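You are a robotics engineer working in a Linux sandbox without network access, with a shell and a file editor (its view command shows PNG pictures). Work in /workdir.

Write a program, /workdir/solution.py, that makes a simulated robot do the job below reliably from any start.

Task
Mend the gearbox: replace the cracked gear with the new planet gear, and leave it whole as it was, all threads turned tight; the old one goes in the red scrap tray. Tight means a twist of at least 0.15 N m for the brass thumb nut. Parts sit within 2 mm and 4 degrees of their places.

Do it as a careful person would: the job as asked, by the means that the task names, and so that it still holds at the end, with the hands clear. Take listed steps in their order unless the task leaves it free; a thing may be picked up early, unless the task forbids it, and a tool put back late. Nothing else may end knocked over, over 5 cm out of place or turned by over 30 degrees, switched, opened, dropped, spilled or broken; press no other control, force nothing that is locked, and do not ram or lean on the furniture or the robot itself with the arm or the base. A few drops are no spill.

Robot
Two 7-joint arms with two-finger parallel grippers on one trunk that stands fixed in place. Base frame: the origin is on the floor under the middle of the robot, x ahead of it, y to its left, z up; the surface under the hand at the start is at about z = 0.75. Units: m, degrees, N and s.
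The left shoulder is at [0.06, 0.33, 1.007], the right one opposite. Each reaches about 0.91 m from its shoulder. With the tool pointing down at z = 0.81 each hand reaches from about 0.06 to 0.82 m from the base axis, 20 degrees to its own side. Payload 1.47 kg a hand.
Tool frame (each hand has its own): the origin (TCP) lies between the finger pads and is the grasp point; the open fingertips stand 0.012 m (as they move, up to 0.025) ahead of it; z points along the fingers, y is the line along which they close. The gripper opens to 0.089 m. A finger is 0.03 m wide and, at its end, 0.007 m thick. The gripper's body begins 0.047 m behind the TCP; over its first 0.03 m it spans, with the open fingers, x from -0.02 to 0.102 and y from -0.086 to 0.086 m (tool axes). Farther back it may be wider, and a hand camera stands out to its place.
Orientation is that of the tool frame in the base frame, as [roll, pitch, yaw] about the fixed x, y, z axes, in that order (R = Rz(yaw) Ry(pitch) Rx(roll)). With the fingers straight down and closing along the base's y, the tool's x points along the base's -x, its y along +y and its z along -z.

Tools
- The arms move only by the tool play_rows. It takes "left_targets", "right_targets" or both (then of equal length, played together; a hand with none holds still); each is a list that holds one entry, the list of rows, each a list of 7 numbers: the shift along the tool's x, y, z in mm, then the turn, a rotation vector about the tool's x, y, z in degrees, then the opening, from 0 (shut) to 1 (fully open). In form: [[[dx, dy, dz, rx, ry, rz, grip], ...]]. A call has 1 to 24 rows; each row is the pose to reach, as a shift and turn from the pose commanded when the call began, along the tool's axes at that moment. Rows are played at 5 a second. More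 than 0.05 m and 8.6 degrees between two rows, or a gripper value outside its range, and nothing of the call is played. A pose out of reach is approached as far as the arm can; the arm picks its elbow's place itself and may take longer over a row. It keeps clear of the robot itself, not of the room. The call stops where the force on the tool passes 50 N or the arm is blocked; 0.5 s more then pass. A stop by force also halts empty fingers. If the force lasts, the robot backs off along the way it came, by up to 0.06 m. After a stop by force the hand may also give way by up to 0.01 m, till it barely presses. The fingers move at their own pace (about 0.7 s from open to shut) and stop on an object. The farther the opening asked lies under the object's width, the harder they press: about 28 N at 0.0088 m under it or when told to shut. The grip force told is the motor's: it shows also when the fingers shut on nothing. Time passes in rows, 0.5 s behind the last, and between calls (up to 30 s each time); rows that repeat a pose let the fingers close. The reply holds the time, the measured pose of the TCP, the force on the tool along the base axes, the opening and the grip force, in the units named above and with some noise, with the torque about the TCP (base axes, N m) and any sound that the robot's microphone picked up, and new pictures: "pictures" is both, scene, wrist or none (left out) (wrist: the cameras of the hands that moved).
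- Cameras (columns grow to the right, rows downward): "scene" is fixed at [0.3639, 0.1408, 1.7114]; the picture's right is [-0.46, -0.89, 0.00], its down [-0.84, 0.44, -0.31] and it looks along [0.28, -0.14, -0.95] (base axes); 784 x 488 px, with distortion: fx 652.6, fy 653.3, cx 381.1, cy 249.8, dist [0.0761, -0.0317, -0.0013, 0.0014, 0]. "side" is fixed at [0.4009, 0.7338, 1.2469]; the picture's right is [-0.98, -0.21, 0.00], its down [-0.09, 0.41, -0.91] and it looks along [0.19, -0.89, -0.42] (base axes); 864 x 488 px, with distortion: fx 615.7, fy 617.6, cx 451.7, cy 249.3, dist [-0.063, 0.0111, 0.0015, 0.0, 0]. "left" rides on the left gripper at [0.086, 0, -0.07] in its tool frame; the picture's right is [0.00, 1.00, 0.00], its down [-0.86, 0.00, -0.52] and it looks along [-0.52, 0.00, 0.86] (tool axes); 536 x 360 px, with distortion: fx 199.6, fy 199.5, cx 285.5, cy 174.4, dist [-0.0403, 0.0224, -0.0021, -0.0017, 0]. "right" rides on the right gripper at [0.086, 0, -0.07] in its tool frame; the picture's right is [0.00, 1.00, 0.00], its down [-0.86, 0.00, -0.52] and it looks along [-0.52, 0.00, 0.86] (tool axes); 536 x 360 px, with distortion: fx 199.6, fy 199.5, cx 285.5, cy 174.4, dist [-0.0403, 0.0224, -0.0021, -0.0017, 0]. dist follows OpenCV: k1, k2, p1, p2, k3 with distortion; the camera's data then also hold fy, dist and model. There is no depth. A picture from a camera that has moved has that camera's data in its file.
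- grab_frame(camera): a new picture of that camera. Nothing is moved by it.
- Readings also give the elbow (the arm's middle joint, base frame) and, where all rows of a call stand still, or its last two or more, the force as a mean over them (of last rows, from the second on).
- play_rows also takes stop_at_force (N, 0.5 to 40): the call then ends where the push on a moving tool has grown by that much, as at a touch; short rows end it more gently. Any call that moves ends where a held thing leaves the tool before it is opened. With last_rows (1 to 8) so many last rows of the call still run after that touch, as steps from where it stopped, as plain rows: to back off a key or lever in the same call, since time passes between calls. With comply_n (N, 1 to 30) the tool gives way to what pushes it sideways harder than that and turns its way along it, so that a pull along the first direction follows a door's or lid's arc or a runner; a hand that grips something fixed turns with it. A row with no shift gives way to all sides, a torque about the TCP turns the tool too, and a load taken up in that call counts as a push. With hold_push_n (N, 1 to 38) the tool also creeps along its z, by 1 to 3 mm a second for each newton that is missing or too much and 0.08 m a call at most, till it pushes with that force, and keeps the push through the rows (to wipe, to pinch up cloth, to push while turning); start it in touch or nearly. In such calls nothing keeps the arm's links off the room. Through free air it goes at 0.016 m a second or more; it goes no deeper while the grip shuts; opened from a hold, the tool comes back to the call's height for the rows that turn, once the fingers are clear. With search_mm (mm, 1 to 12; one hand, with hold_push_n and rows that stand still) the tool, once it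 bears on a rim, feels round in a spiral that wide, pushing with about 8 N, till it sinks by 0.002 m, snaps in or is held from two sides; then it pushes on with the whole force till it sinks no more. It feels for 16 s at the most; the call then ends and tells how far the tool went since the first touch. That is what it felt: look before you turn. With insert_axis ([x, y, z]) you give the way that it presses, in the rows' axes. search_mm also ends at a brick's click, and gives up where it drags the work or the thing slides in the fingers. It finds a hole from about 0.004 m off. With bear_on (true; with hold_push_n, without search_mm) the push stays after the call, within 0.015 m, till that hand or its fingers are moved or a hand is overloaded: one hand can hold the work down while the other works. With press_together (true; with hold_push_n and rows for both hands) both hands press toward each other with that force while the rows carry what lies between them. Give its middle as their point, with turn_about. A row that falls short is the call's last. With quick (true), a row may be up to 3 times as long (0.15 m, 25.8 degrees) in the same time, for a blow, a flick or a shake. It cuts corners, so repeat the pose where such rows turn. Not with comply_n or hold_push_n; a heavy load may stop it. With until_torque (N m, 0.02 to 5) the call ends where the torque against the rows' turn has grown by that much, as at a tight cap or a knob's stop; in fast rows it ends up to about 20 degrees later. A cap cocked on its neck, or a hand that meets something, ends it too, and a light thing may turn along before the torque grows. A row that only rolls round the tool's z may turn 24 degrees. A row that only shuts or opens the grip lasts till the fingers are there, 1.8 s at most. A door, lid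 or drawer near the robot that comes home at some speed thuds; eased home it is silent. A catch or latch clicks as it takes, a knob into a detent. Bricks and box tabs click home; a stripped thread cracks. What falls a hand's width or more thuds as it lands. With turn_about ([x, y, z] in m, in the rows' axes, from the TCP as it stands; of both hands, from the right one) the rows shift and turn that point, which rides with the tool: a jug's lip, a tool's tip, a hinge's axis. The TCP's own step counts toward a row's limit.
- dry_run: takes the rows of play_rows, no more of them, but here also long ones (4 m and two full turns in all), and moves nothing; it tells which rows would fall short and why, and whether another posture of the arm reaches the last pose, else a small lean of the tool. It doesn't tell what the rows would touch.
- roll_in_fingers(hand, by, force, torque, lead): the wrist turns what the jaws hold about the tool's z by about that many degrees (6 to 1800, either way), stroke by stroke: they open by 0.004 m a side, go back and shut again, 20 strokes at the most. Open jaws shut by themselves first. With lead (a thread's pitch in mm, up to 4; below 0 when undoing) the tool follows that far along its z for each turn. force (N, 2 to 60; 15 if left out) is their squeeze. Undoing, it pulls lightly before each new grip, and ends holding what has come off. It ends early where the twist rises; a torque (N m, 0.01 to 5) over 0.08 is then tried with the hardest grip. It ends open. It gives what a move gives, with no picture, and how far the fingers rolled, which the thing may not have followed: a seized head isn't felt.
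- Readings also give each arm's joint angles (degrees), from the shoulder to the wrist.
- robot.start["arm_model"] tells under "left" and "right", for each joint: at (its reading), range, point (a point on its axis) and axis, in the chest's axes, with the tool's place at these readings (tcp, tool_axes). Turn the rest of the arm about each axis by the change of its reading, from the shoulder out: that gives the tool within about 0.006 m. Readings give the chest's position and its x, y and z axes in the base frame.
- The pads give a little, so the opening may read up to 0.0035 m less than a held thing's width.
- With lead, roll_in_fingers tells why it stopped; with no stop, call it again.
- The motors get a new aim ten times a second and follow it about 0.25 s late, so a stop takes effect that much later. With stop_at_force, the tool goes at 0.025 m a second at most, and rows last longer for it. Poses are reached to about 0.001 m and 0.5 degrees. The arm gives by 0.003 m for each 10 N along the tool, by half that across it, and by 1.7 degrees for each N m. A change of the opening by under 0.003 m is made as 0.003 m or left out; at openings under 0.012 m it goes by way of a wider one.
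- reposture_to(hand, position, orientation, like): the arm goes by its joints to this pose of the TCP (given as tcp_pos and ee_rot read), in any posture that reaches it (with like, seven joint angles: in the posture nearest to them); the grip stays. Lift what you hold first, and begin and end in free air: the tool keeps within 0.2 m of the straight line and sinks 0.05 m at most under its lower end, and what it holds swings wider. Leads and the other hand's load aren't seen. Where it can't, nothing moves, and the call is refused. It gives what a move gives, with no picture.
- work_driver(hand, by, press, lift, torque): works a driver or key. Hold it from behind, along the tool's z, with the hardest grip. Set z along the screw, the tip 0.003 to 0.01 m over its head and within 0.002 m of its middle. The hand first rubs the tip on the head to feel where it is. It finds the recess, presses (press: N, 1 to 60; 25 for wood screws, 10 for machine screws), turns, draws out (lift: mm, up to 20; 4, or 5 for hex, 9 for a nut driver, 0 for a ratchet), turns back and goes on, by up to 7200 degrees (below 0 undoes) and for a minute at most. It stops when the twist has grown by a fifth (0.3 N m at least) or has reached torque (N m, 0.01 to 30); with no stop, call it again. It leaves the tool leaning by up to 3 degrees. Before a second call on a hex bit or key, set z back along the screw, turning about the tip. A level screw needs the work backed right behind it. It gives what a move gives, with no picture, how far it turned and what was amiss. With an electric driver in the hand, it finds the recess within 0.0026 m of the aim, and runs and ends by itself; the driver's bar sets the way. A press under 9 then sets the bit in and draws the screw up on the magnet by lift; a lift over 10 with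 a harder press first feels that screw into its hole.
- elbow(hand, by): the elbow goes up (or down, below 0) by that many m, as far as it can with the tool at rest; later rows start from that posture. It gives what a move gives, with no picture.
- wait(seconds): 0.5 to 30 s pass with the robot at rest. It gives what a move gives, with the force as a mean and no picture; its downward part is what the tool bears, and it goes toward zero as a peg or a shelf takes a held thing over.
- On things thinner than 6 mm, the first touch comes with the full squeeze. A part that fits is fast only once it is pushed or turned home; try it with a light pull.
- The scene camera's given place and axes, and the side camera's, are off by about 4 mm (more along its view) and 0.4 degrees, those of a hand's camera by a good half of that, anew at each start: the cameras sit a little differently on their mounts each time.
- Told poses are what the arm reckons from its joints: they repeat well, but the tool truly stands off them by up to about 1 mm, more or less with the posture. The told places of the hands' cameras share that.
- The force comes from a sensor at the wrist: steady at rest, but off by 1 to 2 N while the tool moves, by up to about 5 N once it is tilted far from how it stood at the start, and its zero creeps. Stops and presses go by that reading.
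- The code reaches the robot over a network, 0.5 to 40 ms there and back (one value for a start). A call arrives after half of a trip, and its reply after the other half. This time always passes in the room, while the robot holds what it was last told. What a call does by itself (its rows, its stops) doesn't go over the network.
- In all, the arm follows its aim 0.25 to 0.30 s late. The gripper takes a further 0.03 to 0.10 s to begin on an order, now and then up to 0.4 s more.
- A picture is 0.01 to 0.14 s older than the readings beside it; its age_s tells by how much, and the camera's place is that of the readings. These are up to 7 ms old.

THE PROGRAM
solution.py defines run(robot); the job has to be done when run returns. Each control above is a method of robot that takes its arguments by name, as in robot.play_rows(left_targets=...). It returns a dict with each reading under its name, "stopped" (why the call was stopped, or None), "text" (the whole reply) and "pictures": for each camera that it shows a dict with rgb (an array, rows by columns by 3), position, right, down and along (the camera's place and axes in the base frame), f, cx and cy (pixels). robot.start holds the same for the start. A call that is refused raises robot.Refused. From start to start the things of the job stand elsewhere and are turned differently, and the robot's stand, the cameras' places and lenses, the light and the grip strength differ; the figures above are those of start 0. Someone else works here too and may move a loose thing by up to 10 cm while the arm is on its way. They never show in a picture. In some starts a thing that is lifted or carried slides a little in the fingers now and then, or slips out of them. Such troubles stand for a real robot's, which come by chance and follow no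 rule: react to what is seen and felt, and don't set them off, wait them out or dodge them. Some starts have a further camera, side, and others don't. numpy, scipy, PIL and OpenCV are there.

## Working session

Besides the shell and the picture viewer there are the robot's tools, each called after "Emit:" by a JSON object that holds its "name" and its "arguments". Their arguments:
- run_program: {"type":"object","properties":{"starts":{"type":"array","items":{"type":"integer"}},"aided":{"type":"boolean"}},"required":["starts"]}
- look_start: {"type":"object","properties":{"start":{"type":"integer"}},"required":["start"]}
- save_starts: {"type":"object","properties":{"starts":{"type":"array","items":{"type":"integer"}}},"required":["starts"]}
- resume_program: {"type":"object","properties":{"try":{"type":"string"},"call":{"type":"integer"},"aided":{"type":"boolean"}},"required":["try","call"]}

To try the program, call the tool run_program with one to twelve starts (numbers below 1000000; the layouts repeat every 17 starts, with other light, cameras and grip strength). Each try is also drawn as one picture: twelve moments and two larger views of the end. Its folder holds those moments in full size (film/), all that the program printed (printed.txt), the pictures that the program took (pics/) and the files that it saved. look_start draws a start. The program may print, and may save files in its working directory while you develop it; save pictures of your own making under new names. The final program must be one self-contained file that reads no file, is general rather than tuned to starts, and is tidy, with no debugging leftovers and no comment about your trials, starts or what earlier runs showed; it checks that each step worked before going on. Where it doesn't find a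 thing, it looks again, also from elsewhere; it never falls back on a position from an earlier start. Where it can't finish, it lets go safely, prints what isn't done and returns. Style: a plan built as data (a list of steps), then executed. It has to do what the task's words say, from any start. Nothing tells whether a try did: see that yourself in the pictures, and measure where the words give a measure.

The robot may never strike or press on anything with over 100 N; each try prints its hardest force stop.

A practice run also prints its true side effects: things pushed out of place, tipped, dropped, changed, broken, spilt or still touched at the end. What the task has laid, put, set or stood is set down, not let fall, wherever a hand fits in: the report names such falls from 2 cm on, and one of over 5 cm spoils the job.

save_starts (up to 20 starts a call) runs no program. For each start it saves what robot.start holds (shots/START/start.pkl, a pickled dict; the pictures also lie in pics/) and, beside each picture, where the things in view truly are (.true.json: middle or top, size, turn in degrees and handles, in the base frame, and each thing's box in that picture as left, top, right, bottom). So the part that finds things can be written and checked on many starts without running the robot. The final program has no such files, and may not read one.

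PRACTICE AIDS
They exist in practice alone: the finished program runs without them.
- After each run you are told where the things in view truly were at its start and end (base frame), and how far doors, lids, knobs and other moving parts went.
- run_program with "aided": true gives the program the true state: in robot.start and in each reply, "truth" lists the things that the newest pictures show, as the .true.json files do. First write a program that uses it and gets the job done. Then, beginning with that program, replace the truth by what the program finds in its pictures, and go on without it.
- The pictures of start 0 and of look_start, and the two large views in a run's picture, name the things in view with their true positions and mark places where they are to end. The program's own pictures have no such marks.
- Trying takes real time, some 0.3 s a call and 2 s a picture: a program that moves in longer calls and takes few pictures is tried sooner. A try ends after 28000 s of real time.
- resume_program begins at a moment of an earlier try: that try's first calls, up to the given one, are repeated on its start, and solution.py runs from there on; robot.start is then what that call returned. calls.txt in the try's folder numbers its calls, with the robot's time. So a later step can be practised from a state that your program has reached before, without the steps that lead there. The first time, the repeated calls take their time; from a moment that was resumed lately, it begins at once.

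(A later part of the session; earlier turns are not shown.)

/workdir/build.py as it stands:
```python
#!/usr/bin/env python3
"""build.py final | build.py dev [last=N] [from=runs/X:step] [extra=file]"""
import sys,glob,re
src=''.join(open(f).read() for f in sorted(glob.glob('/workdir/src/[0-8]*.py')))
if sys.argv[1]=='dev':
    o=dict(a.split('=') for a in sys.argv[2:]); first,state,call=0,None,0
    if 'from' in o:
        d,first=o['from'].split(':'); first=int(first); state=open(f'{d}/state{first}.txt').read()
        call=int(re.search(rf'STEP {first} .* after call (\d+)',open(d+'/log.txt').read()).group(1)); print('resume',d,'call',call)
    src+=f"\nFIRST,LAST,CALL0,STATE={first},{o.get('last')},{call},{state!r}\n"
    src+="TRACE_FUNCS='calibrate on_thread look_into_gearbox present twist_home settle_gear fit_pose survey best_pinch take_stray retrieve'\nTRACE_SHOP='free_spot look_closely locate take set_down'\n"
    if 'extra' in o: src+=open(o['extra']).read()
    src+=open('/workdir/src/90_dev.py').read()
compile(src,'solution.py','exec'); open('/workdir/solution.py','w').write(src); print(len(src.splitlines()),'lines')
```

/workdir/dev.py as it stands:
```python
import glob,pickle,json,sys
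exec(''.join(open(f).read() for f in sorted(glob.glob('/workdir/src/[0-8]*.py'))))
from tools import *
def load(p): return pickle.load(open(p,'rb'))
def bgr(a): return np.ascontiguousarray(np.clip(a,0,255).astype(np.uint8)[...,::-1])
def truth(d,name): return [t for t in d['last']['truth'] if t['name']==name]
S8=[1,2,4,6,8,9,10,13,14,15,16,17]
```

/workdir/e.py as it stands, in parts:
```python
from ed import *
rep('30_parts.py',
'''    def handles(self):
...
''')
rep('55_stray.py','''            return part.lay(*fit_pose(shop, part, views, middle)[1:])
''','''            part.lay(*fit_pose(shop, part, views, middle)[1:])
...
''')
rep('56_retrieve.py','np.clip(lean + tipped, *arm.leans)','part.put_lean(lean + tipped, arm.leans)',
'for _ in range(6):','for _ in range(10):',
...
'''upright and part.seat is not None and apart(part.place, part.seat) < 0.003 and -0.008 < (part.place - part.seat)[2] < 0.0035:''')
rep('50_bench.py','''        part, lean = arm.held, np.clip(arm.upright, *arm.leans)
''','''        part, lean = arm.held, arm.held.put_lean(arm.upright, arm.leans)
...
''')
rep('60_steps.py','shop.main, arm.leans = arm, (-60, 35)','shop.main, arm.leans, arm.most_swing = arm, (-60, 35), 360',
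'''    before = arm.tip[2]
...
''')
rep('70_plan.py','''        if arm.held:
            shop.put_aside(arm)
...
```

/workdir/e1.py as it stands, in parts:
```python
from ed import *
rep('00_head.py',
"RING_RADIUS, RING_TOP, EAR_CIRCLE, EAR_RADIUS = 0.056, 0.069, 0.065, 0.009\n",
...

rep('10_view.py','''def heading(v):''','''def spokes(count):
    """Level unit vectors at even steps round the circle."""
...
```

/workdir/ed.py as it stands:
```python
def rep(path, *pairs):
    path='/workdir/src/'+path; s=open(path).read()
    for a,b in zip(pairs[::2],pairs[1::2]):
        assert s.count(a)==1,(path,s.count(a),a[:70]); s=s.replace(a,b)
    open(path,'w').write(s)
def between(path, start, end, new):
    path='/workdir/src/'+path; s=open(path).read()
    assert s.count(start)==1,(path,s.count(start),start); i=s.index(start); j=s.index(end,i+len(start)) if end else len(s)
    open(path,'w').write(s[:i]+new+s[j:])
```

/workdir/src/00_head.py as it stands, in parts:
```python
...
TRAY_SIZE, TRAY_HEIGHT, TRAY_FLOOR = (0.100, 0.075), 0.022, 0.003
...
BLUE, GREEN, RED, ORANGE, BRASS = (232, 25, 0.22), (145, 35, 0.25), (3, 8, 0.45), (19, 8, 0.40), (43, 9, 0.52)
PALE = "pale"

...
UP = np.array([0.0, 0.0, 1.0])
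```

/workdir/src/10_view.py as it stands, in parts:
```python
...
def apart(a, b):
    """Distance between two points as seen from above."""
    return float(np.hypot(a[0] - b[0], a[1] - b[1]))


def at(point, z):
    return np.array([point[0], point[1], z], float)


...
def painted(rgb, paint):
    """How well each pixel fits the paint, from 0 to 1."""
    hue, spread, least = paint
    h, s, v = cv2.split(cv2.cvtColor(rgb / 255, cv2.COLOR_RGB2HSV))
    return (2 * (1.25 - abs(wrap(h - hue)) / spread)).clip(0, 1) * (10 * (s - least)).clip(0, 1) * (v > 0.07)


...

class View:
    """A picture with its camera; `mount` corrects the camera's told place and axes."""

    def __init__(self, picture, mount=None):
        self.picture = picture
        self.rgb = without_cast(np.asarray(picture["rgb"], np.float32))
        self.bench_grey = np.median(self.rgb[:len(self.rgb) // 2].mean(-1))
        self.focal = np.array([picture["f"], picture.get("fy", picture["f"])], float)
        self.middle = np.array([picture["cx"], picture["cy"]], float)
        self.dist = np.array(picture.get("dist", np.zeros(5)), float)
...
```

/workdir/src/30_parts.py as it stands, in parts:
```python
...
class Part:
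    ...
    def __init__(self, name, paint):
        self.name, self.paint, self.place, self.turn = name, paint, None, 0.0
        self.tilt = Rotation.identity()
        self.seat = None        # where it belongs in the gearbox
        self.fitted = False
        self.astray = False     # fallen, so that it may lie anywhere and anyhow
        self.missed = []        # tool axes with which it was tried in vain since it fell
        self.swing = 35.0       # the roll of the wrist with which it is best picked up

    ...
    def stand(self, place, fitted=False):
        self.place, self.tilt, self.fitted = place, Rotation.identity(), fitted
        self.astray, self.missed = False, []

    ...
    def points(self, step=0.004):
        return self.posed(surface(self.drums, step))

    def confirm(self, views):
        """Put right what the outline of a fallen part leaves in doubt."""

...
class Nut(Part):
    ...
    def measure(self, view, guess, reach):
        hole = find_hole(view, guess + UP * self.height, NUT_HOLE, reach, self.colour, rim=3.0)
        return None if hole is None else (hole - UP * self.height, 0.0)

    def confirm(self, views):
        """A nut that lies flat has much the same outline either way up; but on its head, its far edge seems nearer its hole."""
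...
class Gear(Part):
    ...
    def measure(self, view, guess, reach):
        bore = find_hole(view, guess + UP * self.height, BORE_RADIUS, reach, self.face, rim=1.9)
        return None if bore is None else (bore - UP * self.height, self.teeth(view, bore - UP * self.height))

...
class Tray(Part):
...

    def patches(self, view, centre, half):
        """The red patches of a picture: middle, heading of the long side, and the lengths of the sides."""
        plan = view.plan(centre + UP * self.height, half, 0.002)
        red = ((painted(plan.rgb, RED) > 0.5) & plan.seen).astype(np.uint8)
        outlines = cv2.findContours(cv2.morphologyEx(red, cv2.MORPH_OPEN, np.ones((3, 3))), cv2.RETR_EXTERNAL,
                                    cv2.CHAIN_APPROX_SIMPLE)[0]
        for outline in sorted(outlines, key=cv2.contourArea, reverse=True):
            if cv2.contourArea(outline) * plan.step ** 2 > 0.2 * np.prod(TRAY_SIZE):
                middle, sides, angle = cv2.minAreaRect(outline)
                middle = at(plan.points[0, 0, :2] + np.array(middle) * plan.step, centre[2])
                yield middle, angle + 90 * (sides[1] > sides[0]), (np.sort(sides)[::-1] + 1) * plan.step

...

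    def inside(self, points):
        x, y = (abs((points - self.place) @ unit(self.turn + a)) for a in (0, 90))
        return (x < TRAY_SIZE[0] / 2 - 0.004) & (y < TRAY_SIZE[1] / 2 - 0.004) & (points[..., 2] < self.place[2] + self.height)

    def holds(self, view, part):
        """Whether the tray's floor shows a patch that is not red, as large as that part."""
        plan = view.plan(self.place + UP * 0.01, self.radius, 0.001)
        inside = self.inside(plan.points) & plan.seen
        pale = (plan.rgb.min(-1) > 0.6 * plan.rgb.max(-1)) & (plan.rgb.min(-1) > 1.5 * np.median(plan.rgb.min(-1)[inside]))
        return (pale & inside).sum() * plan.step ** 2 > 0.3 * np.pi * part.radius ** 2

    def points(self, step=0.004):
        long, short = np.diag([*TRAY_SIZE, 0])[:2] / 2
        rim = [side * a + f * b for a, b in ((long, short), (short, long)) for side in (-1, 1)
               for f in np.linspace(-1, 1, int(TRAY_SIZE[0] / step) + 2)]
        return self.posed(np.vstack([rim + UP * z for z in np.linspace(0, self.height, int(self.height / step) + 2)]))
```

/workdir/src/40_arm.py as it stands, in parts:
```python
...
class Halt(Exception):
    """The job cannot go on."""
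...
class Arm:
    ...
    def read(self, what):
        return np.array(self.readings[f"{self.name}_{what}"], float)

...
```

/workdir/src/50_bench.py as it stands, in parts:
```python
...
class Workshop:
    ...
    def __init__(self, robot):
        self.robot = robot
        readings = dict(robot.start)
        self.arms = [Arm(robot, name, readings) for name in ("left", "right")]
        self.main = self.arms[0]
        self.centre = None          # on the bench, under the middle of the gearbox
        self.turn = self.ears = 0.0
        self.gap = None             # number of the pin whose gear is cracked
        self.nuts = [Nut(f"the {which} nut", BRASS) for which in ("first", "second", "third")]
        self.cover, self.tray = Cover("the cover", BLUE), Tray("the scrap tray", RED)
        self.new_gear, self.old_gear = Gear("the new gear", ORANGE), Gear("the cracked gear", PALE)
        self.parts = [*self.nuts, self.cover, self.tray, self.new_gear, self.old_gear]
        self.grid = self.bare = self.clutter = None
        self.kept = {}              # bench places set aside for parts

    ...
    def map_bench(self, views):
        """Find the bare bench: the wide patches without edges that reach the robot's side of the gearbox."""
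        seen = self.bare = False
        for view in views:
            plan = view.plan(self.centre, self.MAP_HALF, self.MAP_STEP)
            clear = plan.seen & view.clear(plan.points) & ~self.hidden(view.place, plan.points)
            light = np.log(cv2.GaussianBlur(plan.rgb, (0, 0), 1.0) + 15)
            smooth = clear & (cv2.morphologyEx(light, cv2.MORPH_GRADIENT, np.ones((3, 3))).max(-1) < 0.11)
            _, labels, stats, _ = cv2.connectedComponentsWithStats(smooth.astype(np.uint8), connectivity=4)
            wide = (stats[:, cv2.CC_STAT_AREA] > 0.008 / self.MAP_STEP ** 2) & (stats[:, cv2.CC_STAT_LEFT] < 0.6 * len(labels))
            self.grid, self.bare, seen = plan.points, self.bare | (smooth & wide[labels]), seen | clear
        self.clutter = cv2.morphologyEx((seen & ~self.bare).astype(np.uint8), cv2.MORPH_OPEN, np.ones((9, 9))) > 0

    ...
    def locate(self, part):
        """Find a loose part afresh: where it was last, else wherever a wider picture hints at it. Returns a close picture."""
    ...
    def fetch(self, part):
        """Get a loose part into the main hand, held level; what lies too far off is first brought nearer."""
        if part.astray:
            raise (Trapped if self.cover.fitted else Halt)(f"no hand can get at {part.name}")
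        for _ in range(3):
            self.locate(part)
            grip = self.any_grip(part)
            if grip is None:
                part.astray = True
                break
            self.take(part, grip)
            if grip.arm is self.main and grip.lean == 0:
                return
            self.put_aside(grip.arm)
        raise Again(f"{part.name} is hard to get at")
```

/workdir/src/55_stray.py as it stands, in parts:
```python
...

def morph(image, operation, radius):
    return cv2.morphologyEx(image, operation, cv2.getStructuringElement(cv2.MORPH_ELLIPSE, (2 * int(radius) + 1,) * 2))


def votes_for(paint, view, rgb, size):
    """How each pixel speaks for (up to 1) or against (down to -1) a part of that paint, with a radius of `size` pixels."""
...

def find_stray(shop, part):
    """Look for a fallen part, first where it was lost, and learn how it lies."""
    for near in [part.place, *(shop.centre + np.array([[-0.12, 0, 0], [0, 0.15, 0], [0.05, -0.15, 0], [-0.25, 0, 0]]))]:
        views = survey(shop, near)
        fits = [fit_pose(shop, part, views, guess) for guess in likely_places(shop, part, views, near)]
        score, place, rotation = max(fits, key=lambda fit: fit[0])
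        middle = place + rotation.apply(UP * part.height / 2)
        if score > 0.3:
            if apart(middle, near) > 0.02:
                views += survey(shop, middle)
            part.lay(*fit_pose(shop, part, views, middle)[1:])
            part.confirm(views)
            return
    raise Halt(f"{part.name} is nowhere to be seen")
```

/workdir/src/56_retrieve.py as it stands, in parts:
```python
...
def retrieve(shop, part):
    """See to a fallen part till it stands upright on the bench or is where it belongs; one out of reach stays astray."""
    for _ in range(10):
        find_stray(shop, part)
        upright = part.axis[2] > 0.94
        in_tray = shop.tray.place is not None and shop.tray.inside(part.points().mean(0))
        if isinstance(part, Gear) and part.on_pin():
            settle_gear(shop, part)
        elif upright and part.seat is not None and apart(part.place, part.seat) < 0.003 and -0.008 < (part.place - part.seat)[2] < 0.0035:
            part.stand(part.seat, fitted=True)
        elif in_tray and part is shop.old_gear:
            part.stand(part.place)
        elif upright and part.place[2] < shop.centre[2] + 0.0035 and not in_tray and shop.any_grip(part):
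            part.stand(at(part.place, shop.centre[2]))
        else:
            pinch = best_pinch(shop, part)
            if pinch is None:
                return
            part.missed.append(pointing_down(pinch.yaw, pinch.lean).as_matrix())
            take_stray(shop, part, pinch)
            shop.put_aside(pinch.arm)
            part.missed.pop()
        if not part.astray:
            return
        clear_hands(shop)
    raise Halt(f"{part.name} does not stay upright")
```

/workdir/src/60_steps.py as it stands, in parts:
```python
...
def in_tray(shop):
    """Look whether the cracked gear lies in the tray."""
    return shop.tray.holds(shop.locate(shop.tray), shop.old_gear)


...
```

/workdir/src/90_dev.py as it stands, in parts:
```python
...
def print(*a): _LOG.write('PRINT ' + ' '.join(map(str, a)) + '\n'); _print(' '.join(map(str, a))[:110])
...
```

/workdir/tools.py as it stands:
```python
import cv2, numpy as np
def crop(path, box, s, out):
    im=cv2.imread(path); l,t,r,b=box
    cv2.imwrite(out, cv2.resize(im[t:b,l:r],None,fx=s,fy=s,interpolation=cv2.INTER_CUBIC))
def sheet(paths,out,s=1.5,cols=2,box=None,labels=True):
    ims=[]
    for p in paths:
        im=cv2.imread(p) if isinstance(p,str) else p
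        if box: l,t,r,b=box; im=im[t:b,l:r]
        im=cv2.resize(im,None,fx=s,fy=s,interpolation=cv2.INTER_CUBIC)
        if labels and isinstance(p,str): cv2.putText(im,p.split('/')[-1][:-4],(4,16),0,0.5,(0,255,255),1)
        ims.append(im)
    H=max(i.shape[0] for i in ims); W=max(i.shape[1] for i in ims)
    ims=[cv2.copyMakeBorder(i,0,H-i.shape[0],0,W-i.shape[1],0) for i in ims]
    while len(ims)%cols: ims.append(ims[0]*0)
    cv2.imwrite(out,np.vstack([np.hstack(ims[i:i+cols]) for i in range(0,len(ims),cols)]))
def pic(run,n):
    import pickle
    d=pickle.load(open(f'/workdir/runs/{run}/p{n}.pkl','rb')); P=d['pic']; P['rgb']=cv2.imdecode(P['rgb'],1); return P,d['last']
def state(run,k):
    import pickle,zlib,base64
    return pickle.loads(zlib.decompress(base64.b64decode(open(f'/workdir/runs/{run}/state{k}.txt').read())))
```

View /workdir/v/a.png

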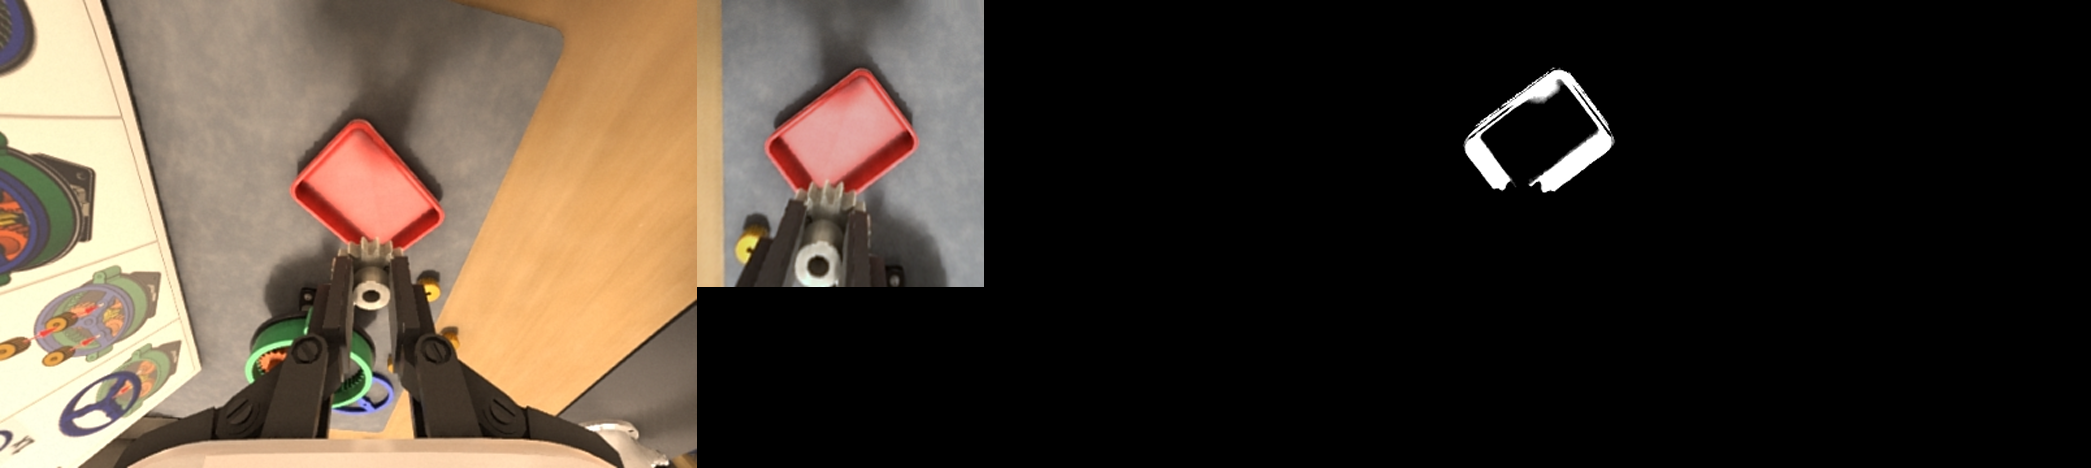

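```bash
cd /workdir && export OMP_NUM_THREADS=1 && cat > t_tray.py <<'E'
import sys,re; sys.path.insert(0,'/workdir')
from dev import *
rows=[]
for d in sorted(glob.glob('runs/01[0-9]_start*')):
    try: L=open(d+'/log.txt').read()
    except: continue
    for m in re.finditer(r'measure\(scrap tray,pic(\d+),\[(.*?)\],([\d.]+)\) = (.*?) \[',L):
        n=int(m[1]); g=np.array(m[2].split(),float)/1000
        try: P,l=pic(d[5:],n)
        except Exception: continue
        tr=[t for t in l.get('truth',[]) if 'tray' in t['name']]; cg=[t for t in l.get('truth',[]) if t['name'].startswith('cracked')]
        if not tr: continue
        rows.append((d[5:],n,g,float(m[3]),np.array(tr[0]['centre']),tr[0]['yaw'],np.array(cg[0]['centre']) if cg else None))
pickle.dump(rows,open('tray_cases.pkl','wb')); print(len(rows))
gear=Gear('g',PALE)
out=[]
for run,n,g,reach,tc,ty,cg in rows:
    P,l=pic(run,n); v=View(P); t=Tray('t',RED); f=t.measure(v,g,reach)
    if f is None: print('MISS',run,n,reach,round(apart(g,tc)*1000)); continue
    t.place,t.turn=f
    if reach==0.02: continue
    isin=cg is not None and apart(cg,tc)<0.04 and cg[2]<0.78
    plan = v.plan(t.place + UP * 0.01, t.radius, 0.001); inside = t.inside(plan.points) & plan.seen
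    pale = (plan.rgb.min(-1) > 0.6 * plan.rgb.max(-1)) & (plan.rgb.min(-1) > 1.5 * np.median(plan.rgb.min(-1)[inside]))
    a=(pale&inside).sum()*1e-6/(np.pi*0.02**2)
    m=gear.measure(v,t.place+UP*TRAY_FLOOR,0.03)
    out.append((isin,a,m is not None,run,n,apart(t.place,tc)))
for isin in (True,False):
    o=sorted([x for x in out if x[0]==isin],key=lambda x:x[1]*(1 if isin else -1))
    print(isin,len(o),'measure ok',sum(x[2] for x in o),[(round(x[1],2),x[2],x[3],x[4]) for x in o[:8]])
print('err',np.percentile([x[5] for x in out],[50,90,100]))
E
python3 t_tray.py
```

```text
160
MISS 014_start3 216 0.02 4
MISS 019_start3 337 0.02 3
True 51 measure ok 51 [(np.float64(0.72), True, '014_start3', 246), (np.float64(0.72), True, '019_start3', 383), (np.float64(0.73), True, '014_start8', 245), (np.float64(0.73), True, '017_start16', 329), (np.float64(0.73), True, '019_start8', 588), (np.float64(0.73), True, '014_start16', 238), (np.float64(0.73), True, '019_start3', 825), (np.float64(0.73), True, '019_start16', 835)]
False 70 measure ok 0 [(np.float64(0.0), False, '012_start0', 223), (np.float64(0.0), False, '012_start1', 229), (np.float64(0.0), False, '012_start7', 223), (np.float64(0.0), False, '014_start10', 208), (np.float64(0.0), False, '014_start13', 209), (np.float64(0.0), False, '014_start14', 211), (np.float64(0.0), False, '014_start15', 212), (np.float64(0.0), False, '014_start16', 209)]
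err [0.00278725 0.00498979 0.00743355]
```

```bash
cd /workdir && export OMP_NUM_THREADS=1 && python3 - <<'E'
from ed import *
rep('00_head.py','PALE = "pale"','PINK, PALE = (0, 12, 0.15), "pale"')
between('30_parts.py','    def patches(self, view, centre, half):','    def inside(self, points):','''    def patches(self, view, centre, half, paint):
        """The patches of that paint, largest first: area, middle, heading of the long side, and lengths of the sides."""
        plan = view.plan(centre + UP * self.height, half, 0.002)
        red = morph(((painted(plan.rgb, paint) > 0.5) & plan.seen).astype(np.uint8), cv2.MORPH_OPEN, 1, cv2.MORPH_RECT)
        outlines = cv2.findContours(red, cv2.RETR_EXTERNAL, cv2.CHAIN_APPROX_SIMPLE)[0]
        for outline in sorted(outlines, key=cv2.contourArea, reverse=True):
            middle, sides, angle = cv2.minAreaRect(outline)
            yield (cv2.contourArea(outline) * plan.step ** 2, at(plan.points[0, 0, :2] + np.array(middle) * plan.step, centre[2]),
                   angle + 90 * (sides[1] > sides[0]), (np.sort(sides)[::-1] + 1) * plan.step)

    def hints(self, view, centre, half):
        return [middle for area, middle, _, _ in self.patches(view, centre, half, RED) if area > 0.2 * np.prod(TRAY_SIZE)]

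    def measure(self, view, guess, reach):
        """Glare may bleach the tray, so pink will do where red gives no patch of its size."""
        for paint in (RED, PINK):
            for _, middle, turn, sides in self.patches(view, guess, reach + 0.09, paint):
                if abs(sides - TRAY_SIZE).max() < 0.012:
                    return middle, turn
        return None

''')
rep('55_stray.py','''def morph(image, operation, radius):
    return cv2.morphologyEx(image, operation, cv2.getStructuringElement(cv2.MORPH_ELLIPSE, (2 * int(radius) + 1,) * 2))


''','')
rep('10_view.py','''class View:
''','''def morph(image, operation, radius, shape=cv2.MORPH_ELLIPSE):
    return cv2.morphologyEx(image, operation, cv2.getStructuringElement(shape, (2 * int(radius) + 1,) * 2))


class View:
''')
rep('50_bench.py','cv2.morphologyEx(light, cv2.MORPH_GRADIENT, np.ones((3, 3)))','morph(light, cv2.MORPH_GRADIENT, 1, cv2.MORPH_RECT)',
 'cv2.morphologyEx((seen & ~self.bare).astype(np.uint8), cv2.MORPH_OPEN, np.ones((9, 9)))','morph((seen & ~self.bare).astype(np.uint8), cv2.MORPH_OPEN, 4, cv2.MORPH_RECT)')
rep('60_steps.py','''    return shop.tray.holds(shop.locate(shop.tray), shop.old_gear)
''','''    tray, gear, view = shop.tray, shop.old_gear, shop.locate(shop.tray)
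    return tray.holds(view, gear) or gear.measure(view, tray.place + UP * TRAY_FLOOR, 0.025) is not None
''')
# trapped parts
rep('30_parts.py','''        self.missed = []        # tool''','''        self.covered = False    # fallen, and not to be had while the cover is on
        self.missed = []        # tool''','''        self.astray, self.missed = False, []''','''        self.astray, self.covered, self.missed = False, False, []''')
rep('50_bench.py','self.parts = [*self.nuts, self.cover, self.tray, self.new_gear, self.old_gear]','self.parts = [self.cover, *self.nuts, self.tray, self.new_gear, self.old_gear]',
'''raise (Trapped if self.cover.fitted else Halt)(f"no hand can get at {part.name}")''','''raise (Trapped if part.covered else Halt)(f"no hand can get at {part.name}")''')
rep('70_plan.py','''                if part.astray:
                    retrieve''','''                if part.astray and not (part.covered and shop.cover.fitted):
                    retrieve''')
rep('55_stray.py','''    """Look for a fallen part, first where it was lost, and learn how it lies."""''','''    """Look for a fallen part, first where it was lost, and learn how it lies. Tells whether it was found."""''',
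'''            part.confirm(views)
            return
    raise Halt(f"{part.name} is nowhere to be seen")
''','''            part.confirm(views)
            return True
    return False
''')
rep('56_retrieve.py','''        find_stray(shop, part)
''','''        if not find_stray(shop, part):
            part.covered = shop.cover.fitted
            if part.covered:
                return
            raise Halt(f"{part.name} is nowhere to be seen")
''','''            if pinch is None:
                return
''','''            if pinch is None:
                part.covered = shop.cover.fitted
                return
''')
E
cat > /tmp/a.py <<'E'
import sys; sys.path.insert(0,'/workdir')
from dev import *
rows=load('tray_cases.pkl'); res={RED:[],PINK:[]}
for run,n,g,reach,tc,ty,cg in rows:
    P,l=pic(run,n); v=View(P); t=Tray('t',RED)
    for paint in res:
        f=[m for _,m,tu,s in t.patches(v,g,reach+0.09,paint) if abs(s-TRAY_SIZE).max()<0.012]
        res[paint].append(apart(f[0],tc) if f else np.nan)
for p,r in res.items(): r=np.array(r); print(p,np.isnan(r).sum(),np.nanpercentile(r,[50,90,100]))
E
python3 /tmp/a.py
```

```text
(3, 8, 0.45) 2 [0.00289432 0.00520678 0.00865287]
(0, 12, 0.15) 1 [0.0025719  0.0045129  0.00816077]
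```

```bash
cd /workdir && ./build.py dev
```

```text
1887 lines
```

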